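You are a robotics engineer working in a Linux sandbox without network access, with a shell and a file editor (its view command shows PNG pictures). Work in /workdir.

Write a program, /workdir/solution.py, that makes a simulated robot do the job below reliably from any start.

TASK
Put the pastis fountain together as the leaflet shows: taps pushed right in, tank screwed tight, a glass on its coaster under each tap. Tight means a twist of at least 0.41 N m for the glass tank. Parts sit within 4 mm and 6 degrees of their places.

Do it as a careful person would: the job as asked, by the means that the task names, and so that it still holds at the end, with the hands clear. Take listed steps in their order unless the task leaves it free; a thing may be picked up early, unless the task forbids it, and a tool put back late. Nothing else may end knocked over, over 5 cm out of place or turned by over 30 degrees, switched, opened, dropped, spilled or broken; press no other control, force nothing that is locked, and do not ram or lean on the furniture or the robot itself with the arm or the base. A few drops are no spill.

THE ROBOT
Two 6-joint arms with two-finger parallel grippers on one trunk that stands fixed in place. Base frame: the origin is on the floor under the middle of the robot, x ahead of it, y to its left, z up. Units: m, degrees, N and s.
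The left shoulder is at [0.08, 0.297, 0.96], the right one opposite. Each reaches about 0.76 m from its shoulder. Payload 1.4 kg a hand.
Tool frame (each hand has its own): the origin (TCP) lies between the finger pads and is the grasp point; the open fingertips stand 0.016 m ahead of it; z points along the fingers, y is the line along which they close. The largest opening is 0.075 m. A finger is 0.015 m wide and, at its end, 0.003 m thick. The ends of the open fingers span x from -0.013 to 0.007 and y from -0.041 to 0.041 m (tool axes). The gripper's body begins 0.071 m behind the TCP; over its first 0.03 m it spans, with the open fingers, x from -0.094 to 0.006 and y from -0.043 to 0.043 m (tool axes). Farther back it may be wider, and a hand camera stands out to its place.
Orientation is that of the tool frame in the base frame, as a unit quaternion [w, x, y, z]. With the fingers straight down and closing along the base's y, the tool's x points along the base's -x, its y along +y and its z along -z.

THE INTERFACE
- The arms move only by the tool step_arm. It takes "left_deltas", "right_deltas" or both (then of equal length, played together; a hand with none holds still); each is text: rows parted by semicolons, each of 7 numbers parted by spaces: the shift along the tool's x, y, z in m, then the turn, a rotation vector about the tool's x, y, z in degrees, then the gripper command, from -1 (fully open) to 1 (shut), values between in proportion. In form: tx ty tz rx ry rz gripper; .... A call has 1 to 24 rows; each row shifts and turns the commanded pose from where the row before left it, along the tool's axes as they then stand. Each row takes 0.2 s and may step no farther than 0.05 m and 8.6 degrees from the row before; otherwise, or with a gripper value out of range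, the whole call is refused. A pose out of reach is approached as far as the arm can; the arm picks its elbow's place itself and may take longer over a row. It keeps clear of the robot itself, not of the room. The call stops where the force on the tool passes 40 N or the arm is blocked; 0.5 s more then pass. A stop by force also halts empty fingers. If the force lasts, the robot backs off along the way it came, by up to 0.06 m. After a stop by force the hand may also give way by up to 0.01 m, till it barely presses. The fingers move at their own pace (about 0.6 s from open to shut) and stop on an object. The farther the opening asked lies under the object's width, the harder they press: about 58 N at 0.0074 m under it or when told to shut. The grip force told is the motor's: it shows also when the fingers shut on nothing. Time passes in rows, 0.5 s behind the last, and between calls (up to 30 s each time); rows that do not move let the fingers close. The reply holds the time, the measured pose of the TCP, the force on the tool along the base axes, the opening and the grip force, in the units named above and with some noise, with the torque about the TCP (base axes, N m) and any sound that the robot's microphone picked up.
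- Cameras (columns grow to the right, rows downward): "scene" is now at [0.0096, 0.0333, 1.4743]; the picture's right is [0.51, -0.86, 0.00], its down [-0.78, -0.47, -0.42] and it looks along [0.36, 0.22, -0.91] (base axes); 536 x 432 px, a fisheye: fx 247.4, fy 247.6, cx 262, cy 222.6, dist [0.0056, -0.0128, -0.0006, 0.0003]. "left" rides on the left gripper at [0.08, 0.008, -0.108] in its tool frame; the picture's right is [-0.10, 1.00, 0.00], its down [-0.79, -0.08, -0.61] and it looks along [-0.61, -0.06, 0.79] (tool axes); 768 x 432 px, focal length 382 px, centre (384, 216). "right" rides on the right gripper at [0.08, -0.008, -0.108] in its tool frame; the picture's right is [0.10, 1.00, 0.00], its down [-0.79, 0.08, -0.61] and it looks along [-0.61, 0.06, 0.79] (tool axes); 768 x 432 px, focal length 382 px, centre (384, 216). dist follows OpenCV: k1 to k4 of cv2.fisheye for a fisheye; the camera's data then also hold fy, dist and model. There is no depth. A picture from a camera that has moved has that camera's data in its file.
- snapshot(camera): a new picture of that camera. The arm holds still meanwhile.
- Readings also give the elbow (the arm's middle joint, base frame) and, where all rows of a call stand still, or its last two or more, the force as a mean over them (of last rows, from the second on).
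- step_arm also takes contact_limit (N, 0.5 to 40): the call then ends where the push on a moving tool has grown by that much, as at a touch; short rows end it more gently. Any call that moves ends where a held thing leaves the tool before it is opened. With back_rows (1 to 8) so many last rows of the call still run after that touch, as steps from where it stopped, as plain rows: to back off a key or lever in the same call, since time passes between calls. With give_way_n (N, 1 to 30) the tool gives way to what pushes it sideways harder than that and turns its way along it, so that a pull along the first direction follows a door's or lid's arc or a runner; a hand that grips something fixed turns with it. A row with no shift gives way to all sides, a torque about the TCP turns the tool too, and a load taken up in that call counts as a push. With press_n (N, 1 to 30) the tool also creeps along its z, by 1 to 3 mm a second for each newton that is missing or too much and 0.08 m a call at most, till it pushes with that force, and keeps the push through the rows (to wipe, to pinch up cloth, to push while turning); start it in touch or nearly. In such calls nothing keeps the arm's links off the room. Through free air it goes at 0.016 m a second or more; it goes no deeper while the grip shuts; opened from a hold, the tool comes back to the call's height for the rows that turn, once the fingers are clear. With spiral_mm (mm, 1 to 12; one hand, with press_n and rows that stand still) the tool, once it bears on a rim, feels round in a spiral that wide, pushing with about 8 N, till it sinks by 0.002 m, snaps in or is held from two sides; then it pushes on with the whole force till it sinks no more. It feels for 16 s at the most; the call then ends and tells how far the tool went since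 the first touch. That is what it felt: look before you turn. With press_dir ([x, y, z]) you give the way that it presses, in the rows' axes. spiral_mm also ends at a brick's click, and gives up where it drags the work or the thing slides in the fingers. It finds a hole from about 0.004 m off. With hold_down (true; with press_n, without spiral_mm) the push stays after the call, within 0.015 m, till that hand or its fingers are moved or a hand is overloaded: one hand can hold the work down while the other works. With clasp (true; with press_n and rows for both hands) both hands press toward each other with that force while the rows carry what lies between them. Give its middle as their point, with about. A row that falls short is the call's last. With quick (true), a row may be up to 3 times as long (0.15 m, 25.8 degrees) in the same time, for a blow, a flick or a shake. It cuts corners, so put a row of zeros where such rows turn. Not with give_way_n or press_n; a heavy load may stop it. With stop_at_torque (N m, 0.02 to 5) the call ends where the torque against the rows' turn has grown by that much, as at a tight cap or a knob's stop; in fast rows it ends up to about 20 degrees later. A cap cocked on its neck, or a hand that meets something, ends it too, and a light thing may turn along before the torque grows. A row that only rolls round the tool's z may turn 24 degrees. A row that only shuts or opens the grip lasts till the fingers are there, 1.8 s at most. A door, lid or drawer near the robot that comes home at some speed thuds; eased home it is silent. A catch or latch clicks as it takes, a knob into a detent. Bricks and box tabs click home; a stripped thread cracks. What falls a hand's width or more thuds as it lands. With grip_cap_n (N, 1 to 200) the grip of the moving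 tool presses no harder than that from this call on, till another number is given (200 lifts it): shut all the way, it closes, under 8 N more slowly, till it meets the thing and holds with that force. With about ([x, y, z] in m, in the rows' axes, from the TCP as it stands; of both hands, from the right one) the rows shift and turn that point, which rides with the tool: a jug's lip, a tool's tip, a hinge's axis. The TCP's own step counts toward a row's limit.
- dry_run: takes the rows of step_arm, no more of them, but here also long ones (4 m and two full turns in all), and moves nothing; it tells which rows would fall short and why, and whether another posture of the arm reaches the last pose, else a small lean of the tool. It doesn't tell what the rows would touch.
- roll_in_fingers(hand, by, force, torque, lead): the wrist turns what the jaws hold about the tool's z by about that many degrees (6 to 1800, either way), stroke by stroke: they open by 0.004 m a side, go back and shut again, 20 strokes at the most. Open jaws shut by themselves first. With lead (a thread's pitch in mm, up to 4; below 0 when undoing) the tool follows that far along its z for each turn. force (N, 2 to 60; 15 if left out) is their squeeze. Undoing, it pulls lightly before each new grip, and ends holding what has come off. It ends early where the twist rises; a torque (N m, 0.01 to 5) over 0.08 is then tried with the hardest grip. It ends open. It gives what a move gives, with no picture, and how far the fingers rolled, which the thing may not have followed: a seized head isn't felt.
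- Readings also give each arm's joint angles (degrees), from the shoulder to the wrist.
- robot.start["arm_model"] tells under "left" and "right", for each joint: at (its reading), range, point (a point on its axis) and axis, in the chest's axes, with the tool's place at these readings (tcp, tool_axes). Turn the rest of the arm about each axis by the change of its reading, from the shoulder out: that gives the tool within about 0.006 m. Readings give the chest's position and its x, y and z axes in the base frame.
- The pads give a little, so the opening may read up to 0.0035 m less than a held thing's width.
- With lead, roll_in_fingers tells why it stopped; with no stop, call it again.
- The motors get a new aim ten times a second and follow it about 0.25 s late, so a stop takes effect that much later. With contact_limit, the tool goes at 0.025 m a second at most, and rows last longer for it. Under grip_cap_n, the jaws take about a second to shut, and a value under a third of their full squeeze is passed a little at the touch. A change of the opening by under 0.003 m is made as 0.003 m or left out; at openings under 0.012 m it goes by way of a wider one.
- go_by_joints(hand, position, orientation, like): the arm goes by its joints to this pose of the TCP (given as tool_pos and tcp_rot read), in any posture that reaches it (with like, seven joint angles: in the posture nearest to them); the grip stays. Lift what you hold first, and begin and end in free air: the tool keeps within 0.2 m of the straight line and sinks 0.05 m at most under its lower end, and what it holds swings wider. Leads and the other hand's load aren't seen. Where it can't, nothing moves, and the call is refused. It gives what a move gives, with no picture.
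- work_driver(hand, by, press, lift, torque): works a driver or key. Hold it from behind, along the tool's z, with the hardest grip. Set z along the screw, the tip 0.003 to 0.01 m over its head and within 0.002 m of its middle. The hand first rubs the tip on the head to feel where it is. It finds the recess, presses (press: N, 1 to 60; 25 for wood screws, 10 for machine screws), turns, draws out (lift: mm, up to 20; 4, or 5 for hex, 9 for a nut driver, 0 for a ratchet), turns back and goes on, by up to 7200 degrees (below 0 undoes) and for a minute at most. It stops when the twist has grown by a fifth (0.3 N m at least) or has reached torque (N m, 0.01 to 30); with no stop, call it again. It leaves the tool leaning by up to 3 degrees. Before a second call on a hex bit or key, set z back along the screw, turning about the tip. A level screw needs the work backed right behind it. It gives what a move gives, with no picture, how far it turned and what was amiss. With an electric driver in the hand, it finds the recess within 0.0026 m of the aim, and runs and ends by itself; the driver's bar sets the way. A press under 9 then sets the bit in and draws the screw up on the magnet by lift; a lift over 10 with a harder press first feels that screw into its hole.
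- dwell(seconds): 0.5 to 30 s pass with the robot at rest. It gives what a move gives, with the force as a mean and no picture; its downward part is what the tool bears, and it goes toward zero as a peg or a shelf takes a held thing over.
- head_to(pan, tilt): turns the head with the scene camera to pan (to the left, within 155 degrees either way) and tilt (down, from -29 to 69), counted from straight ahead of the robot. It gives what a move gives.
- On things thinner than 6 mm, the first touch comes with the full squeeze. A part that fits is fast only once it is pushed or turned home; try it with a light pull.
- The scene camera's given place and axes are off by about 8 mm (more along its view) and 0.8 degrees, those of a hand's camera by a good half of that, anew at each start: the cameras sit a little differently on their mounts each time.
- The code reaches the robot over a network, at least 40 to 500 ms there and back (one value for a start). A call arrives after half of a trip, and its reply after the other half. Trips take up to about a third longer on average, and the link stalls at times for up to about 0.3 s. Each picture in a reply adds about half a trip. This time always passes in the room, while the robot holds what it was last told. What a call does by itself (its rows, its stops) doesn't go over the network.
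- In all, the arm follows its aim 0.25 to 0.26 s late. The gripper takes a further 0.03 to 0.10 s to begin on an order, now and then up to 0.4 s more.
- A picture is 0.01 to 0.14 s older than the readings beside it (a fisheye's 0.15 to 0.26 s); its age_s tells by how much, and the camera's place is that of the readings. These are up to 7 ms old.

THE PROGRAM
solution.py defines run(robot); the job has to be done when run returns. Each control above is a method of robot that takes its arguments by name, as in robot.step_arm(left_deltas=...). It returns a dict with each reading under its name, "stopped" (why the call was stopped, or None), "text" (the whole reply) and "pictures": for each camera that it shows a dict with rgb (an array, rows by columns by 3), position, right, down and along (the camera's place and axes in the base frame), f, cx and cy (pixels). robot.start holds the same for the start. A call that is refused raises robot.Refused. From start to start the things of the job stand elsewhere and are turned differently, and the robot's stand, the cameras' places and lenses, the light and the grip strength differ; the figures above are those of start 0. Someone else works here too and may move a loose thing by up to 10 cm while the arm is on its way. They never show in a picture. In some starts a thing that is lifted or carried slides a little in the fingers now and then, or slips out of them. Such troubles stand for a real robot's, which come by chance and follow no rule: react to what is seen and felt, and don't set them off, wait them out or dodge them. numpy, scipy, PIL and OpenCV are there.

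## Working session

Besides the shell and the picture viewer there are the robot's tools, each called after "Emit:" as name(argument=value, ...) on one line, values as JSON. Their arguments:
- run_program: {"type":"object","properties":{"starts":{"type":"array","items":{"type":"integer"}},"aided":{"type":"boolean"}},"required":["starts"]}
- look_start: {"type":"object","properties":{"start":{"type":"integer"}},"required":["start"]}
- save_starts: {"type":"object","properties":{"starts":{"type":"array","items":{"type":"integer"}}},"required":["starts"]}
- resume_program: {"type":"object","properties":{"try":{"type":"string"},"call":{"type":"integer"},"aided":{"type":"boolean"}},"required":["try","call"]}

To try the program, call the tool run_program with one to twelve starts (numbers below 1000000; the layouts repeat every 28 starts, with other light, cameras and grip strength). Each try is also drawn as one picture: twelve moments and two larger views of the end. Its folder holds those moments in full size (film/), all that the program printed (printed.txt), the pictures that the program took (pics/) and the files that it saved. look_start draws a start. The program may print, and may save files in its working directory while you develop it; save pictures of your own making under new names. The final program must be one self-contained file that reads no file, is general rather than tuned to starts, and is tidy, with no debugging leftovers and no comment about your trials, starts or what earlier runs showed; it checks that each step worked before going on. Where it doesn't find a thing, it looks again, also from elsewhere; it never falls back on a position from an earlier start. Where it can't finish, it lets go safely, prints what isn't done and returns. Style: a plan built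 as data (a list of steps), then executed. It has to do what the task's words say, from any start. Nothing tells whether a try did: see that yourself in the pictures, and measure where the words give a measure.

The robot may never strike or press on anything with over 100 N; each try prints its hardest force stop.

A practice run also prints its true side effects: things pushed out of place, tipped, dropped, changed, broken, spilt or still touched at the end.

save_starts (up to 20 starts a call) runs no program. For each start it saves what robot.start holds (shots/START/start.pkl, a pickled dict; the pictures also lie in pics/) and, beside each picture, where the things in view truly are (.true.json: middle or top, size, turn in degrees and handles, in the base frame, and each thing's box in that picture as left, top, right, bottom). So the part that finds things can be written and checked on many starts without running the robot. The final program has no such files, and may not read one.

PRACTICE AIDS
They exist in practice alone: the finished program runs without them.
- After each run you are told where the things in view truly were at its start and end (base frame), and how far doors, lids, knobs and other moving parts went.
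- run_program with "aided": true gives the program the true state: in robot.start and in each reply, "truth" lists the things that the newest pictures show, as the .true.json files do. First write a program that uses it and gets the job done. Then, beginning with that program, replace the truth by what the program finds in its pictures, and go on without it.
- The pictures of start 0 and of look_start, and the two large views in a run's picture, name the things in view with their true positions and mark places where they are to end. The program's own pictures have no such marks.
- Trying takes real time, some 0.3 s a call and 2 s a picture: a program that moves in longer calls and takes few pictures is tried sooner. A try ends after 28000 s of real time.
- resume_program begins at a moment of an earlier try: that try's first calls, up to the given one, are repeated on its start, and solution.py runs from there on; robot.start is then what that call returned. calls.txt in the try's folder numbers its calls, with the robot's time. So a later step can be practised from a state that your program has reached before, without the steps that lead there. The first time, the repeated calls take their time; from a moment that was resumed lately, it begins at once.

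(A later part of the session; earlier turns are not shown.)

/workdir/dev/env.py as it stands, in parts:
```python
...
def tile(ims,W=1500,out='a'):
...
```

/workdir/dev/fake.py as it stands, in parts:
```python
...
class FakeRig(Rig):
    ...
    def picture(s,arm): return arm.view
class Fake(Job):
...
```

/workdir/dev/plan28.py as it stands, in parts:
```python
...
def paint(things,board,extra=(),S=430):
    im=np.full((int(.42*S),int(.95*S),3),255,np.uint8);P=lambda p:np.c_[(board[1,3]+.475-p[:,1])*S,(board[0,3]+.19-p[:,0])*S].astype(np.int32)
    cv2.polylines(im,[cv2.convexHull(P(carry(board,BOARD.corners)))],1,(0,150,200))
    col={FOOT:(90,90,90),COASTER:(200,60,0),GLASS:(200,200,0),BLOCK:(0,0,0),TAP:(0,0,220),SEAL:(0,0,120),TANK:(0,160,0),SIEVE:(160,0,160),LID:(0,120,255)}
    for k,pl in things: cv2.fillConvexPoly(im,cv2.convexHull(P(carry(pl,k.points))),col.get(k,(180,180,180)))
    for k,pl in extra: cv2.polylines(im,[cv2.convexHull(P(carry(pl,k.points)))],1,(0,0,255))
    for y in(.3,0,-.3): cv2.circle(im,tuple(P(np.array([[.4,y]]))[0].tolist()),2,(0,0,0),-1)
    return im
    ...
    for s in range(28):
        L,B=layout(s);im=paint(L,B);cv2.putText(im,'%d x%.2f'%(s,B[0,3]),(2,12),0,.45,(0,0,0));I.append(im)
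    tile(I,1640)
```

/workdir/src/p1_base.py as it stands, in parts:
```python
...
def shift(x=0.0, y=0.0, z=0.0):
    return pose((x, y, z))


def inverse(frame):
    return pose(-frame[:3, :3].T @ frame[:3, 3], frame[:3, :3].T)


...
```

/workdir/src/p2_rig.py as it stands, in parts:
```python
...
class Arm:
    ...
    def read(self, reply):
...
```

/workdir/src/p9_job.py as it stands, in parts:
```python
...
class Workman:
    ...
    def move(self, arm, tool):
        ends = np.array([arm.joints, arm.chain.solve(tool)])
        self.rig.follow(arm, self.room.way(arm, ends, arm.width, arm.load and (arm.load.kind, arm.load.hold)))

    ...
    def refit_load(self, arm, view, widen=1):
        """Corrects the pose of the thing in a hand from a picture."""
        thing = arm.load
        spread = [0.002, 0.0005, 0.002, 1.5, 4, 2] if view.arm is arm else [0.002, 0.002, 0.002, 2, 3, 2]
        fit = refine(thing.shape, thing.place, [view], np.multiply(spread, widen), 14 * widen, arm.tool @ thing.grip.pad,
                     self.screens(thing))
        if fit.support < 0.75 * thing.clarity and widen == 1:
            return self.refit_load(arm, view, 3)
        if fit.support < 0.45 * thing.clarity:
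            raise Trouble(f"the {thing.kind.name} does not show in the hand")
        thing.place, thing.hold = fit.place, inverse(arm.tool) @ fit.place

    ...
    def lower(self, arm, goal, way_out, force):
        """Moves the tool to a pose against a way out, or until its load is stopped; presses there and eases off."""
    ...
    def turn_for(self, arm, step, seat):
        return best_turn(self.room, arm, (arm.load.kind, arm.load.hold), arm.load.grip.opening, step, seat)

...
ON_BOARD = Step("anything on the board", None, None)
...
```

```bash
cd /workdir && python3 - <<'E'
p='src/p9_job.py';s=open(p).read()
s=s.replace('''        thing = arm.load
        place = place @ self.turn_for(arm, ON_BOARD, place)
        self.move(arm, shift(z=LIFT) @ place @ inverse(thing.hold))
        self.refit_load(arm, self.rig.picture(arm))
        self.lower(arm, place @ inverse(thing.hold), UP, 1.0)
''','''        thing = arm.load
        thing.hold = thing.hold @ inverse(self.turn_for(arm, ON_BOARD, place))
        self.move(arm, shift(z=LIFT) @ place @ inverse(thing.hold))
        self.refit_load(arm, self.rig.picture(arm))
        self.lower(arm, place @ inverse(thing.hold), UP, 1.0)
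''')
open(p,'w').write(s)
E
cd dev; cat > pv.py <<'E'
from fake import *
I=[]
for n in eval(sys.argv[1]):
    j=Fake(n);im=paint(j.first,j.room.board,S=460);cv2.putText(im,'%d x%.2f'%(n,j.room.board[0,3]),(2,12),0,.45,(0,0,0));I.append(im)
tile(I,1340)
E
python3 pv.py "[13,15,8,22,11,9,19,14,12]"
```

```text
(no output)
```

View /workdir/dev/a.png

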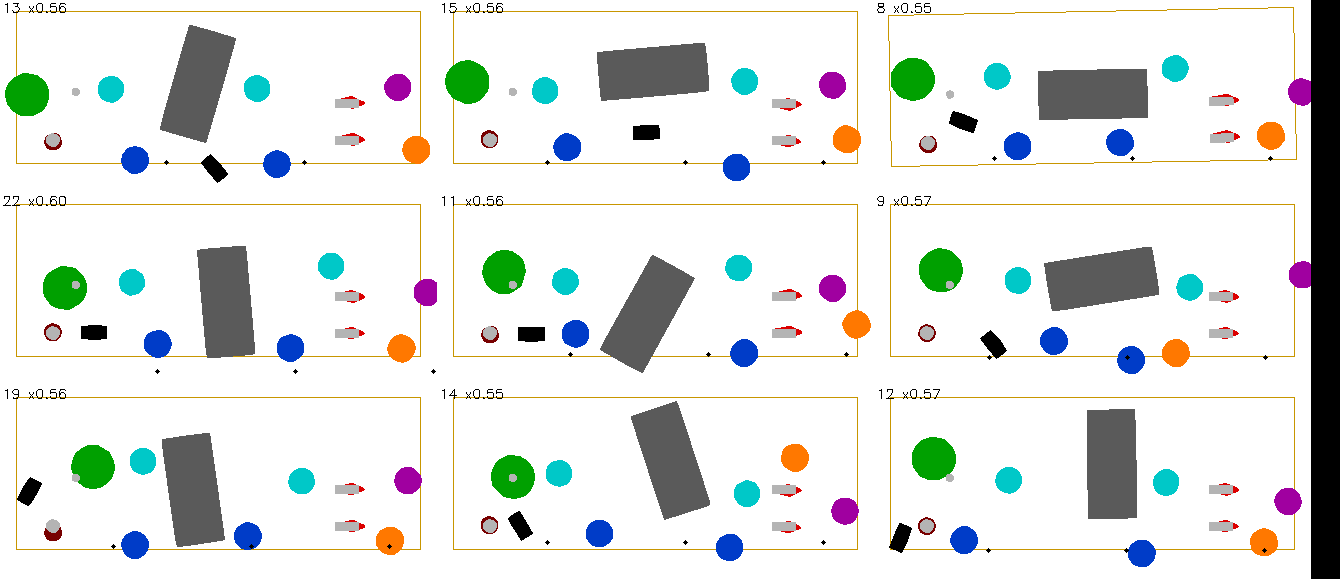

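```bash
cd /workdir && ls && wc -l src/* dev/*.py && cat src/p1_base.py src/p2_rig.py
```

```text
bak
dev
pics
runs
shots
solution.py
src
start0
   182 src/p1_base.py
   179 src/p2_rig.py
   139 src/p3_shapes.py
   139 src/p4_parts.py
   147 src/p5_sight.py
   141 src/p6_calib.py
   166 src/p6a_search.py
   103 src/p7_room.py
   158 src/p8_holds.py
   418 src/p9_job.py
     7 dev/cal_cache.py
    13 dev/crop.py
    10 dev/devlog.py
     7 dev/e2.py
    62 dev/env.py
    26 dev/f1.py
    44 dev/fake.py
    11 dev/fits.py
    19 dev/g2.py
    16 dev/g_hand.py
    52 dev/g_parts.py
    37 dev/geo.py
    38 dev/harness.py
    27 dev/j2.py
    20 dev/j3.py
     8 dev/j4.py
    21 dev/j5.py
    18 dev/jl.py
     7 dev/jl2.py
    39 dev/kfit.py
    25 dev/kfit2.py
    21 dev/kin0.py
    65 dev/lib0.py
   103 dev/live.py
    14 dev/mm.py
    11 dev/mont.py
    19 dev/plan28.py
    13 dev/plot.py
     5 dev/pv.py
    81 dev/sfm.py
    13 dev/t1.py
     3 dev/t10.py
    13 dev/t11.py
    11 dev/t12.py
    19 dev/t13.py
    16 dev/t14.py
    13 dev/t15.py
    18 dev/t2.py
     8 dev/t3.py
    19 dev/t4.py
    11 dev/t5.py
    13 dev/t6.py
    32 dev/t7.py
     6 dev/t8.py
     8 dev/t9.py
    12 dev/tab.py
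     5 dev/tmpview.py
    20 dev/vw.py
    66 dev/x1.py
  2917 total
"""Assembles the pastis fountain in the order of its leaflet."""
import copy
import functools
import itertools

import cv2
import numpy as np
from scipy import ndimage, optimize, sparse
from scipy.spatial import ConvexHull
from scipy.spatial.transform import Rotation

HANDS = ("left", "right")
SIDE = {"left": 1, "right": -1}
OTHER = {"left": "right", "right": "left"}
UP = np.array([0.0, 0.0, 1.0])


class Trouble(Exception):
    """A step did not work out as it should."""


class Missing(Trouble):
    """A thing is not where it was taken to be."""

    def __init__(self, thing):
        super().__init__(f"the {thing.kind.name} is not where it was")
        self.thing = thing


# ---------------------------------------------------------------- poses (4 x 4 matrices, metres and degrees)

def pose(position=(0, 0, 0), rotation=None):
    result = np.eye(4)
    result[:3, 3] = position
    if rotation is not None:
        result[:3, :3] = rotation
    return result


def spin(vector):
    return Rotation.from_rotvec(vector, degrees=True).as_matrix()


def spin_of(rotation):
    return Rotation.from_matrix(rotation[..., :3, :3]).as_rotvec(degrees=True)


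def nudge(values):
    """The pose of three shifts and a rotation vector."""
    return pose(values[:3], spin(values[3:6]))


def turn_x(angle):
    return pose(rotation=spin([angle, 0, 0]))


def turn_y(angle):
    return pose(rotation=spin([0, angle, 0]))


def turn_z(angle):
    return pose(rotation=spin([0, 0, angle]))


def shift(x=0.0, y=0.0, z=0.0):
    return pose((x, y, z))


def inverse(frame):
    return pose(-frame[:3, :3].T @ frame[:3, 3], frame[:3, :3].T)


def carry(frame, points):
    return np.asarray(points) @ frame[:3, :3].T + frame[:3, 3]


def unit(vectors):
    return vectors / np.maximum(np.linalg.norm(vectors, axis=-1, keepdims=True), 1e-12)


def wrap(angle, period=360):
    return (angle + period / 2) % period - period / 2


def yaw_of(frame):
    return np.degrees(np.arctan2(frame[1, 0], frame[0, 0]))


def tilt_of(frame):
    return np.degrees(np.arccos(np.clip(frame[2, 2], -1, 1)))


def upright(frame):
    return pose(frame[:3, 3]) @ turn_z(yaw_of(frame))


def distance(first, second):
    return np.linalg.norm(first[:3, 3] - second[:3, 3])


def angle_between(first, second):
    return np.linalg.norm(spin_of(first[:3, :3].T @ second[:3, :3]))


def displaced(frames, offsets):
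    """One or many poses, shifted along the base axes."""
    result = frames.copy()
    result[..., :3, 3] += offsets
    return result


def blend(first, second, share):
    """The pose a share of the way along the straight line between two poses."""
    turn = spin_of(first[:3, :3].T @ second[:3, :3])
    return pose(first[:3, 3] + share * (second[:3, 3] - first[:3, 3]), first[:3, :3] @ spin(share * turn))


def pointing(heading=0.0, lean=0.0):
    """A tool with level jaws whose fingers lean from straight down toward a heading."""
    return turn_z(heading) @ turn_y(180 - lean)


# ---------------------------------------------------------------- the arms' kinematics

JOINT_LOW = np.array([-148.0, -88, 22, -88, 2, -118])
JOINT_HIGH = np.array([173.0, 118, 175, 88, 178, 118])
JOINT_HOME = np.array([0.0, 0, 90, 0, 90, 0])
JOINT_POINTS = np.array([[0, 0, 0], [0.02, 0, 0], [0.02, 0, 0.264], [0.265, 0, 0.324], [0.339, 0, 0.324],
                         [0.374, 0, 0.324]])
TOOL_AT_HOME = shift(0.5053, 0, 0.28) @ turn_y(90)
WRIST_IN_TOOL = np.array([-0.044, 0, -0.1663])


class Chain:
    """Forward and inverse kinematics of one arm."""

    def __init__(self, hand, chest):
        self.side = side = SIDE[hand]
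        self.base = np.asarray(chest) + [0.06, 0.3 * side, 0]
        self.offsets = np.zeros(6)  # true minus read joint angles
        self.axes = np.array([[0, 0, -side], [0, 1, 0], [0, 1, 0], [0, 1, 0], [0, 0, side], [-side, 0, 0]], float)

    def links(self, joints):
        """Points on the joint axes, the axes and the tool pose, for one or many postures."""
        turns = (joints + self.offsets - JOINT_HOME)[..., None] * self.axes
        turns = spin(turns.reshape(-1, 3)).reshape(turns.shape + (3,))
        rotation, point, points, axes = np.eye(3), self.base, [], []
        for index, link in enumerate(np.diff(np.vstack([JOINT_POINTS, TOOL_AT_HOME[:3, 3]]), axis=0)):
            rotation = rotation @ turns[..., index, :, :]
            axes.append(rotation @ self.axes[index])
            points.append(point + 0 * axes[-1])
            point = point + rotation @ link
        tool = np.zeros(point.shape[:-1] + (4, 4))
        tool[..., :3, :3], tool[..., :3, 3], tool[..., 3, 3] = rotation @ TOOL_AT_HOME[:3, :3], point, 1
        return np.stack(points, -2), np.stack(axes, -2), tool

    def tool(self, joints):
        return self.links(joints)[2]

    def jacobian(self, joints, point=None):
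        """Shift of a point on the tool (m) and turn of the tool (rad) for each radian of each joint."""
        points, axes, tool = self.links(joints)
        return np.vstack([np.cross(axes, (tool[:3, 3] if point is None else point) - points).T, axes.T])

    def solve(self, tool):
        """The joint angles for one or many tool poses; NaN where the arm is too short."""
        x, y, z = np.moveaxis(tool[..., :3, :3] @ WRIST_IN_TOOL + tool[..., :3, 3] - self.base, -1, 0)
        heading = np.arctan2(y, x)
        ahead = np.stack([np.cos(heading), np.sin(heading), 0 * heading], -1)
        across, fingers = np.cross(UP, ahead), tool[..., :3, 2]
        pitch = np.arctan2(-fingers[..., 2], (fingers * ahead).sum(-1))
        swing = np.arcsin(np.clip((fingers * across).sum(-1), -1, 1))
        under = -np.sin(pitch)[..., None] * ahead - np.cos(pitch)[..., None] * UP
        roll = np.arctan2(-(tool[..., :3, 1] * under).sum(-1), (tool[..., :3, 0] * under).sum(-1))
        out, up = np.hypot(x, y) - 0.02 - 0.074 * np.cos(pitch), z + 0.074 * np.sin(pitch)
        upper, fore = 0.264, np.hypot(0.245, 0.06)
        cosine = (out ** 2 + up ** 2 - upper ** 2 - fore ** 2) / (2 * upper * fore)
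        bend = np.where(abs(cosine) <= 1, np.arccos(np.clip(cosine, -1, 1)), np.nan)
        shoulder = np.arctan2(out, up) - np.arctan2(fore * np.sin(bend), upper + fore * np.cos(bend))
        elbow = bend + np.arctan2(0.06, 0.245)
        return np.degrees(np.stack([-self.side * heading, shoulder, elbow, pitch + np.pi / 2 - shoulder - elbow,
                                    np.pi / 2 + self.side * swing, -self.side * roll], -1)) - self.offsets


# ---------------------------------------------------------------- moving the arms and taking pictures

FULL_OPENING = 0.075
FRICTION = np.array([0.24, 0.36, 0.56, 0.42, 0.44, 0.42])  # how far each joint trails its aim, degrees
SLIGHT = np.array([0.1, 0.1, 0.15, 0.2, 0.3, 0.4])  # a joint is not set going for fewer degrees than these
STIFFNESS = np.array([1.4, 1.4, 1.4, 0.175, 0.175, 0.175])  # N m for each degree that a joint is off its aim


class Arm:
    """One arm: its readings, its calibration and the aim that its motors were last given."""

    def __init__(self, hand, start):
        self.hand = hand
        self.told = Chain(hand, start["chest position"])  # the arm as its readings tell it
        self.chain = Chain(hand, start["chest position"])  # the arm as it truly is
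        self.opening, self.load, self.view = FULL_OPENING, None, None
        self.read(start)
        self.aim = self.told.tool(self.joints)
        self.sag = np.zeros(6)  # the part of aim minus reading that is neither friction nor load
        self.mount = self.given_mount = inverse(self.aim) @ given_camera(start["pictures"][hand])

    def read(self, reply):
        joints = np.delete(reply[self.hand + "_joint angles"], 2)
        jacobian = self.told.jacobian(joints)[:3] * np.radians(1)
        miss = np.array(reply[self.hand + "_tool_pos"]) - self.told.tool(joints)[:3, 3]
        self.joints = joints + jacobian.T @ np.linalg.solve(jacobian @ jacobian.T + 4e-6 * np.eye(3), miss)
        self.width = reply[self.hand + "_gripper_width"]
        if self.load:
            self.load.place = self.tool @ self.load.hold

    def unload(self):
        thing, self.load = self.load, None
        thing.hold = None
        return thing

    @property
    def tool(self):
        return self.chain.tool(self.joints)

    @property
    def lag(self):
        return self.told.solve(self.aim) - self.joints

    def lead_for(self, joints, force=(0, 0, 0), torque=(0, 0, 0), point=None):
        """How far the aims must lead the joints for the tool to exert a force and a torque at a point."""
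        return self.chain.jacobian(joints, point).T @ np.r_[force, torque] / STIFFNESS

    def bearing(self, joints):
        """The lead that bears the weight of the thing in the hand."""
        if self.load is None:
            return np.zeros(6)
        kind = self.load.kind
        return self.lead_for(joints, 9.81 * kind.mass * UP, point=carry(self.chain.tool(joints) @ self.load.hold, kind.middle))

    def friction(self, joints):
        """How far the joints trail their aims in a posture; the more they bear, the farther."""
        reach = np.linalg.norm((self.told.links(joints)[0][4] - self.told.base)[:2])
        return FRICTION + [0, 0.95 * reach, 0, 0, 0, 0] + 0.05 * abs(self.bearing(joints))

    def twist(self, way, axis):
        """The torque that the tool exerts about the z axis of a frame, after its joints have moved a way."""
        torques = (self.lag - self.sag - np.sign(way) * self.friction(self.joints)) * STIFFNESS
        levers = self.chain.jacobian(self.joints, axis[:3, 3]).T
        doubt = np.diag([1.5, 1.5, 3, 0.15, 0.15, 2]) ** 2
        noise = np.diag(0.6 * self.friction(self.joints) * STIFFNESS) ** 2
        return (doubt @ levers.T @ np.linalg.solve(levers @ doubt @ levers.T + noise, torques))[3:] @ axis[:3, 2]

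    def rows(self, postures):
        """Rows of step_arm that take the aim through joint postures; the aim is moved along."""
        rows, grip = [], 1 - 2 * self.opening / FULL_OPENING
        for goal in self.told.tool(np.array(postures)):
            count = int(max(distance(self.aim, goal) / 0.049, angle_between(self.aim, goal) / 8.4)) + 1
            for aim in [blend(self.aim, goal, (index + 1) / count) for index in range(count - 1)] + [goal]:
                step = inverse(self.aim) @ aim
                rows.append(" ".join(f"{value:.6f}" for value in (*step[:3, 3], *spin_of(step), grip)))
                self.aim = aim
        return rows


def given_camera(picture):
    axes = np.array([picture["right"], picture["down"], picture["along"]]).T
    return pose(picture["position"], Rotation.from_matrix(axes).as_matrix())


def leeway(joints):
    """Degrees left to the nearest joint limit in one or many postures."""
    return np.nan_to_num(np.minimum(joints - JOINT_LOW, JOINT_HIGH - joints).min(-1), nan=-99)


def eased(count):
    """Shares of a way for its rows, shorter at both ends so that the arm does not swing."""
    steps = np.minimum(np.minimum(np.arange(count) + 1, (count - np.arange(count)) * 0.7), 2.0)
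    return np.cumsum(steps) / steps.sum()


class Rig:
    """The robot, moved in true (calibrated) poses."""

    def __init__(self, robot):
        self.robot = robot
        self.arms = {hand: Arm(hand, robot.start) for hand in HANDS}
        self.reply = robot.start

    def call(self, name, **arguments):
        try:
            self.reply = getattr(self.robot, name)(**arguments)
        except self.robot.Refused as refusal:
            raise Trouble(f"{name} was refused: {refusal}") from refusal
        if "left_joint angles" in self.reply:
            for arm in self.arms.values():
                arm.read(self.reply)
        return self.reply

    def send(self, arm, aims, **options):
        """Runs an arm's motors through joint aims; raises where the move is stopped."""
        rows = arm.rows(np.clip(aims, JOINT_LOW - [0, 0, 6, 0, 0, 0], JOINT_HIGH))
        for part in np.array_split(rows, -(-len(rows) // 24)):
            stopped = self.call("step_arm", **{arm.hand + "_deltas": ";".join(part)}, **options)["stopped"]
            if stopped:
                arm.aim = arm.told.tool(arm.joints + arm.sag)
                if arm.load and "left the tool" in stopped:
                    raise Missing(arm.unload())
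                raise Trouble(f"the {arm.hand} arm was stopped: {stopped}")

    def follow(self, arm, postures, push=None):
        """Takes the joints through postures, leading each by its friction.

        In touch with something, push is a further lead; in free air it is None, and the sag is learnt.
        """
        anchor, run, aims = arm.joints, np.zeros(6), []
        for posture in postures:
            step = np.where(abs(posture - anchor) > SLIGHT, posture - anchor, 0)
            anchor, run = anchor + step, np.where(step * run < 0, step, run + step)
            lead = np.sign(run) * arm.friction(posture) + arm.sag + arm.bearing(posture)
            aims.append(posture + lead + (0 if push is None else push))
        self.send(arm, aims)
        if push is None:
            arm.sag = arm.sag + np.where(abs(run) > 1, 0.2 * (postures[-1] - arm.joints), 0)

    def line(self, arm, goal, step=0.02, push=None):
        """Moves the tool straight to a pose."""
        start = arm.tool
        length = max(distance(start, goal) / step, angle_between(start, goal) / 6)
        postures = arm.chain.solve(np.array([blend(start, goal, share) for share in eased(int(length + 1.9))]))
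        if leeway(postures).min() < -3:
            raise Trouble(f"the {arm.hand} hand cannot reach along its way")
        self.follow(arm, postures, push)

    def settle(self, arm, goal, free, point=(0, 0, 0), tolerance=0.0008):
        """Corrects the tool's pose until a point of it (in tool axes) is in place; along free that matters less."""
        weights = np.diag([1, 1, 1, 0.03, 0.03, 0.03]) - 0.6 * np.pad(np.outer(free, free), (0, 3))
        reluctance = np.diag([0.3, 1.2, 0.7, 0.3, 0.2, 0.1]) ** 2 / 1e6
        eagerness = np.full(6, 0.8)
        for turn in range(9):
            tool, before = arm.tool, arm.joints
            miss = weights @ np.r_[carry(goal, point) - carry(tool, point), np.radians(spin_of(goal @ inverse(tool)))]
            if np.linalg.norm(miss) < tolerance * (1 + turn / 8):
                return
            slope = weights @ arm.chain.jacobian(before, carry(tool, point)) * np.radians(1)
            step = np.linalg.solve(slope.T @ slope + reluctance, slope.T @ miss)
            way = np.sign(step) * (np.linalg.norm(slope * step, axis=0) > 0.2 * np.linalg.norm(miss))
            self.send(arm, [before + step + arm.sag + arm.bearing(before) + way * eagerness * arm.friction(before)])
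            share = (arm.joints - before) / step
            eagerness += abs(way) * (0.2 * (share < 0.3) - 0.2 * (share > 1.7))

    def press(self, arm, force=(0, 0, 0), point=None):
        """Eases the aims over until the tool, where it stands, exerts only a force at a point."""
        lead = arm.sag + arm.lead_for(arm.joints, force, point=point)
        self.send(arm, arm.joints + np.linspace(arm.lag, lead, 4)[1:])

    def fingers(self, arm, opening, force=200):
        arm.opening = opening
        self.send(arm, [arm.told.solve(arm.aim)], grip_cap_n=force)

    def picture(self, arm):
        arm.view = View(arm, self.call("snapshot", camera=arm.hand)["pictures"][arm.hand])
        return arm.view
```

```bash
cd /workdir && cat src/p3_shapes.py src/p4_parts.py
```

```text
# ---------------------------------------------------------------- solids, given in millimetres

SPACING = 0.0016  # between the points of an outline
CREASE = np.cos(np.radians(33))


def along_lines(starts, ends):
    """Evenly spaced points on straight lines, with their directions and the line that each lies on."""
    counts = np.maximum(np.round(np.linalg.norm(ends - starts, axis=1) / SPACING).astype(int), 1)
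    line = np.repeat(np.arange(len(counts)), counts)
    share = (np.arange(len(line)) - (np.cumsum(counts) - counts)[line] + 0.5) / counts[line]
    return starts[line] + share[:, None] * (ends - starts)[line], unit(ends - starts)[line], line


class Lathe:
    """A solid of revolution. Its closed profile of (radius, height) corners runs outward first, then upward."""

    def __init__(self, profile, frame=np.eye(4), clear=False):
        self.frame, self.clear = frame, clear
        self.corners = np.array(profile, float) / 1000
        self.sides = np.roll(self.corners, -1, 0) - self.corners
        self.normals = unit(self.sides[:, ::-1] * [1, -1])
        self.walls = ConvexHull(np.vstack([self.corners, self.corners * [-1, 1]])).equations
        counts = np.round(2 * np.pi * self.corners[:, 0] / SPACING).astype(int)
        self.ring = np.repeat(np.arange(len(counts)), counts)
        angles = np.concatenate([np.linspace(0, 2 * np.pi, count, endpoint=False) for count in counts])
        self.outward = np.c_[np.cos(angles), np.sin(angles), 0 * angles]

    @staticmethod
    def swept(flat, outward):
        return flat[:, :1] * outward + flat[:, 1:] * UP

    def outline(self, eye):
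        """Points, directions and outward normals of the rims and silhouettes that face an eye."""
        points = self.swept(self.corners[self.ring], self.outward)
        before, after = (self.swept(self.normals[self.ring - back], self.outward) for back in (1, 0))
        facing = [((eye - points) * normal).sum(1) > 0 for normal in (before, after)]
        sharp = (before * after).sum(1) < CREASE
        shown = (facing[0] != facing[1]) | (sharp & (facing[0] | self.clear))
        found = [(points[shown], np.cross(UP, self.outward[shown]), unit(before + after)[shown])]
        with np.errstate(divide="ignore", invalid="ignore"):
            cosine = (self.corners[:, 0] - self.normals[:, 1] / self.normals[:, 0] * (eye[2] - self.corners[:, 1]))
            cosine /= np.hypot(*eye[:2])
        for sign in (1, -1):
            own = np.flatnonzero((abs(cosine) < 1) & (self.corners[:, 0] + self.sides[:, 0] / 2 > 0))
            angles = np.arctan2(eye[1], eye[0]) + sign * np.arccos(cosine[own])
            outward = np.c_[np.cos(angles), np.sin(angles), 0 * angles]
            points, directions, line = along_lines(self.swept(self.corners[own], outward),
                                                   self.swept((self.corners + self.sides)[own], outward))
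            found.append((points, directions, self.swept(self.normals[own], outward)[line]))
        return [np.vstack(column) for column in zip(*found)]

    def hides(self, points, eye):
        """Whether the solid lies between each point and the eye."""
        ray = eye - points
        (radius, height), (out, up) = self.corners.T[..., None], self.sides.T[..., None]
        up = np.where(abs(up) < 1e-6, 1e-6, up)
        start, growth = radius + out / up * (points[:, 2] - height), out / up * ray[:, 2]
        a = (ray[:, :2] ** 2).sum(1) - growth ** 2
        b = (ray[:, :2] * points[:, :2]).sum(1) - start * growth
        square = b ** 2 - a * ((points[:, :2] ** 2).sum(1) - start ** 2)
        share = (-b + np.array([-1, 1])[:, None, None] * np.sqrt(np.maximum(square, 0))) / a
        level = (points[:, 2] + share * ray[:, 2] - height) / up
        return ((square > 0) & (share > 0) & (share < 1) & (level > 0) & (level < 1)).any((0, 1))

    def gap(self, points):
        """About how far points lie outside the solid, its hollows filled."""
        flat = np.stack([np.hypot(points[..., 0], points[..., 1]), points[..., 2]], -1)
        return (flat @ self.walls[:, :2].T + self.walls[:, 2]).max(-1)


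class Hull:
    """A convex solid, from its corners."""

    def __init__(self, corners, frame=np.eye(4), clear=False):
        self.frame, self.clear = frame, clear
        self.corners = np.array(corners, float) / 1000
        hull = ConvexHull(self.corners)
        self.walls = np.unique(hull.equations.round(7), axis=0)
        face, corner = np.nonzero(hull.neighbors > np.arange(len(hull.simplices))[:, None])
        normals = np.stack([hull.equations[face, :3], hull.equations[hull.neighbors[face, corner], :3]], 1)
        ends = np.stack([hull.simplices[face, corner - 1], hull.simplices[face, corner - 2]], 1)
        bent = normals.prod(1).sum(1) < 0.99999
        self.points, self.directions, line = along_lines(*self.corners[ends[bent].T])
        self.normals = normals[bent][line]

    def outline(self, eye):
        facing = ((eye - self.points)[:, None] * self.normals).sum(2) > 0
        shown = (facing[:, 0] != facing[:, 1]) | (facing[:, 0] & (self.normals.prod(1).sum(1) < CREASE))
        return self.points[shown], self.directions[shown], unit(self.normals[shown].sum(1))

    def hides(self, points, eye):
        near, far = (place @ self.walls[:, :3].T + self.walls[:, 3] for place in (points, eye))
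        share = near / np.where(near == far, 1e-12, near - far)
        return np.where(near >= far, share, 0).max(1, initial=0) < np.where(near < far, share, 1).min(1, initial=1)

    def gap(self, points):
        return (points @ self.walls[:, :3].T + self.walls[:, 3]).max(-1)


def rod(radius, low, high, frame=np.eye(4)):
    return Lathe([(0, low), (radius, low), (radius, high), (0, high)], frame)


def box(xs, ys, zs, frame=np.eye(4)):
    return Hull(list(itertools.product(xs, ys, zs)), frame)


def outline(solids, eye):
    """Points and directions of the edges of solids that an eye sees."""
    found = []
    for solid in solids:
        points, directions, normals = solid.outline(carry(inverse(solid.frame), eye))
        found.append((carry(solid.frame, points), directions @ solid.frame[:3, :3].T, normals @ solid.frame[:3, :3].T))
    points, directions, normals = (np.vstack(column) for column in zip(*found))
    shown = ~hidden(solids, points + 0.0003 * normals, eye)
    return points[shown], directions[shown]


def hidden(solids, points, eye):
    result = np.zeros(len(points), bool)
    for solid in solids:
        if not solid.clear:
            back = inverse(solid.frame)
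            result |= solid.hides(carry(back, points), carry(back, eye))
    return result


def gap(solids, points):
    return np.min([solid.gap(carry(inverse(solid.frame), points)) for solid in solids], 0)


def moved(solids, frame):
    copies = [copy.copy(solid) for solid in solids]
    for solid in copies:
        solid.frame = frame @ solid.frame
    return copies


# ---------------------------------------------------------------- the shapes of the hand and the parts

# a finger's corners in the tool frame; y counts outward from half the opening
BLADE = [(6.5, -0.8, 12.2), (6.5, 2, 12.2), (-5.9, 0.1, 13.7), (-5.9, 2, 13.7), (8.6, 2.2, -56), (6, 14, -56),
         (-67.9, 3.4, -56), (-67.9, 9.4, -56), (-21.6, 0.3, -4), (-21.6, 3.3, -4)]
WEDGE = [(7.4, 4.9, -11), (6.4, 2.4, -11), (-26, 3.9, -11), (7.7, 23.2, -56), (7.7, 4, -56), (-58, 14.5, -56),
         (-58, 6, -56)]


@functools.lru_cache(64)
def finger_solids(width):
    return [Hull(np.array(corners) * [1, side, 1] + [0, side * width * 500, 0])
            for corners in (BLADE, WEDGE) for side in (1, -1)]


@functools.lru_cache(64)
def hand_screens(hand, width):
    """Solids a little larger than what the hand hides from its camera."""
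    half = width * 500
    grown = [Hull([np.add(corner, step) * [1, side, 1] + [0, side * half, 0] for corner in corners
                   for step in ((0.7, 0.7, 0.7), (-0.7, -0.7, 0.7))]) for corners in (BLADE, WEDGE) for side in (1, -1)]
    roots = [box((-90, 9), (side * (half + 1), side * (half + 26)), (-75, -55)) for side in (1, -1)]
    return grown + roots + [box((-90, 9), (SIDE[hand] * (half - 37), SIDE[hand] * (half + 26)), (-90, -62))]


@functools.lru_cache(64)
def hand_balls(width):
    """Balls (x, y, z, radius) in the tool frame that fill the fingers, the gripper and its camera."""
    chains = [((4.7, 1.5, 14.4), (-4.3, 1.5, 14.4), 1.6, 1.6, 3), ((4.7, 2, 8), (4.5, 3, -11), 2, 3, 4),
              ((-8.5, 2, 8), (-25, 3, -11), 2, 3, 5), ((3.5, 4.5, -18), (-2, 13, -53), 4.5, 11, 5),
              ((-29, 4, -18), (-56, 11, -52), 4, 9, 6), ((-4, 2.5, -3), (-27, 12, -50), 2.5, 10, 6),
              ((-3, 14, -62), (-84, 14, -62), 12, 11, 6)]
    finger = np.vstack([np.linspace((*start, first), (*end, last), count) for start, end, first, last, count in chains])
    balls = [(finger + [0, width * 500, 0, 0]) * [1, side, 1, 1] for side in (1, -1)]
    balls.append([(x, y, -82, 18) for x in np.linspace(-79, -9, 4) for y in np.linspace(-29, 29, 4)])
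    balls.append([(-44, 0, -115, 33), (-44, 0, -140, 33), (-44, 0, -166, 40), (-80, 0, -105, 18)])
    balls.append([(84, 0, -113, 24), (58, 0, -120, 12), (35, 0, -124, 12), (10, 0, -128, 12)])
    return np.vstack(balls) / 1000


def squares(*levels):
    """The corners of a square bar along z, from (height, half width) pairs."""
    return [(x * half, y * half, z) for z, half in levels for x in (1, -1) for y in (1, -1)]


TURN_STEP = 15  # degrees between the turns in which a round part is tried


class Kind:
    """A kind of part, with z up in its frame.

    clarity is the share of its outline that pictures usually show, period the turn about z after which it looks
    the same (0: any), and stand the solids of the holder that it comes on.
    """

    def __init__(self, name, solids, mass=0.0, clarity=1.0, period=0, stand=()):
        self.name, self.solids, self.mass, self.clarity = name, solids, mass, clarity
        self.period, self.stand = period, list(stand)
        eyes = np.vstack([np.eye(3), -np.eye(3)]) + 0.3
        points = np.vstack([outline(solids, eye)[0] for eye in eyes])
        self.points = points[np.unique(np.floor(points / 0.007), axis=0, return_index=True)[1]]
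        self.middle = (points.min(0) + points.max(0)) / 2
        self.radius = np.linalg.norm(points - self.middle, axis=1).max()
        self.turns = np.array([turn_z(angle) for angle in range(0, 360, period or TURN_STEP)])


ALONG_X = turn_y(90)
RING = [(32 + 1.1 * np.cos(angle), 18.5 + 1.1 * np.sin(angle)) for angle in np.radians(range(-30, 211, 30))]
FOOT = Kind("foot", [
    box((-100, 100), (-35, 35), (0, 3)), box((-117.2, 117.2), (-51.7, 51.7), (2.3, 17)),
    Lathe([(0, 18), (26.3, 18), (26.3, 21.5), (15.1, 28), (8, 39.7), (0, 39.7)]),
    Lathe([(0, 38.4), (7.7, 38.4), (12.9, 57.4), (8.9, 85), (6, 110.1), (0, 110.1)]),
    Lathe([(0, 109.1), (5.6, 109.1), (13, 117.9), (13, 122), (0, 122)]),
    Hull(squares((121, 6), (136.7, 6), (139, 4.5))), Lathe(RING, shift(-0.072)), Lathe(RING, shift(0.072))], 1.15, 0.6, 180)
COASTER = Kind("coaster", [rod(24, 0, 1), Lathe([(0, 0.8), (29, 0.8), (29, 14), (26, 14), (24.2, 4), (0, 4)])], 0.03, 0.75)
GLASS = Kind("glass", [
    Lathe([(0, 0), (21, 0), (28, 74), (0, 74)], clear=True), Lathe([(26.9, 62), (27.1, 62), (27.4, 67), (27.2, 67)]),
    Lathe([(0, 9.8), (19.3, 9.8), (0, 9.9)], clear=True)], 0.1, 0.45)
BLOCK = Kind("block", [
    box((-27.8, 27.8), (-13.8, 13.8), (0, 24)),
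    Lathe([(0, 23), (15.5, 23), (15.5, 27), (8.8, 27), (8.8, 37.5), (7.1, 40), (0, 40)]),
    *(box((27 * side, 27.82 * side), (-4.4, 4.4), (7.6, 16.4)) for side in (1, -1))], 0.28, 0.52, 180)
TAP = Kind("tap", [
    Hull(squares((-17, 2.8), (-15.4, 4.5), (0.5, 4.5)), ALONG_X),
    Lathe([(0, 0), (8, 0), (8, 3.2), (4.7, 3.2), (4.7, 37), (0, 37)], ALONG_X),
    Lathe([(0, -6), (7.8, -6), (8.5, 9.3), (2.9, 11.3), (2.9, 15), (0, 15)], shift(0.02)),
    Hull([(20 + x * (2.8 - cut[0]), y * (12.9 - cut[1]), 20.7 + z * (6.4 - cut[2])) for cut in 1.2 - 1.2 * np.eye(3)
          for x, y, z in itertools.product((1, -1), repeat=3)]),
    rod(3.5, 36, 43, ALONG_X), rod(3.5, -16.4, -0.5, shift(0.044))], 0.04, 0.48, 360,
    [box((-15.7, -2), (4.9, 8.8), (-22, 3.5)), box((-15.7, -2), (-8.8, -4.9), (-22, 3.5)),
     box((30.2, 35), (-8.5, 8.5), (-22, -4.9))])
SEAL = Kind("seal", [Lathe([(10.1, 0), (18.3, 0), (18.3, 5), (10.1, 5)])], 0.005, 0.68, 0,
            [Lathe([(0, -10), (14, -10), (14, 0), (8, 0), (8, 6), (0, 6)])])
TANK = Kind("tank", [
    Lathe([(0, 0), (17, 0), (17, 12), (20.3, 15), (0, 15)]),
    Lathe([(0, 11), (18, 11), (31.5, 20), (40.2, 30), (45.7, 42), (46.8, 52), (43.7, 63), (34.8, 74), (28.4, 85), (0, 85)],
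          clear=True),
    Lathe([(26.2, 85), (28.4, 85), (28.4, 100), (26.2, 100)])], 0.3, 0.57)
SIEVE = Kind("sieve", [Lathe([(0, 0), (22, 0), (24.7, 4.5), (24.7, 29), (28.5, 29), (28.5, 43), (26.5, 43), (25, 40.5),
                              (25, 32), (21.5, 32), (21.5, 3), (0, 3)])], 0.05, 0.62)
LID = Kind("lid", [
    Lathe([(0, 0), (23.4, 0), (23.4, 6.5), (29.5, 6.5), (29.5, 9.5), (15, 17), (3, 21), (0, 21)]),
    Lathe([(0, 20), (3, 20), (3, 26.7), (8.3, 26.7), (8.3, 37.7), (3.9, 42), (0, 42)])], 0.04, 0.72)
BOARD = box((-165, 165), (-440, 440), (-12, 0))
STANDS = [(SEAL, shift(-0.115, 0.36, 0.01)), (TAP, shift(-0.115, -0.27, 0.022) @ turn_z(-90)),
          (TAP, shift(-0.035, -0.27, 0.022) @ turn_z(-90))]  # where the board holds parts
FITTINGS = [(Kind("holder", kind.stand), place) for kind, place in STANDS] + [(Kind("stud", [rod(8, 0, 12)]), shift(-0.01, 0.31))]


class Grip:
    """A way to hold a part. The jaws close along the part's y axis turned by a heading, round a point on its x axis.

    Lengths are in mm: floor is how low on the part the fingertips go, depth where on the pads the part's upright
    axis crosses them. force is the squeeze in N.
    """

    def __init__(self, width, floor, depth, force, heading=0, x=0, leans=(0, 10, 20, 30, 38, 45, 52), penalty=0.0):
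        self.width, self.force, self.leans, self.penalty = width / 1000, force, np.array(leans), penalty
        self.opening = min(self.width + 0.02, FULL_OPENING)
        self.pad = shift(z=depth / 1000)
        heights = floor + (16 - depth) * np.cos(np.radians(leans)) + 5.5 * abs(np.sin(np.radians(leans)))
        self.tools = np.array([shift(x / 1000, 0, height / 1000) @ pointing(heading, lean) @ inverse(self.pad)
                               for height, lean in zip(heights, leans)])


GRIPS = {
    FOOT: [Grip(12, 124.5, 9, 200, heading) for heading in (0, 90)],
    COASTER: [Grip(58, 5, 11, 20)],
    GLASS: [Grip(55, 52, 3, 18)],
    BLOCK: [Grip(56, 6, 7, 40, 90), Grip(28, 6, 7, 40, 0, -19, penalty=1.5)],
    TAP: [Grip(width, floor, 10, 200, heading, 20, range(-20, 53, 8), penalty)
          for width, floor, headings, penalty in ((5.6, 13, (90, -90), 0), (25.8, 14, (0, 180), 0.5)) for heading in headings],
    SEAL: [Grip(37, -1.5, 13, 4)],
    TANK: [Grip(57, 87, 10, 30)],
    SIEVE: [Grip(57, 31.5, 10, 20)],
    LID: [Grip(16.6, 26, 9, 25)],
}
```

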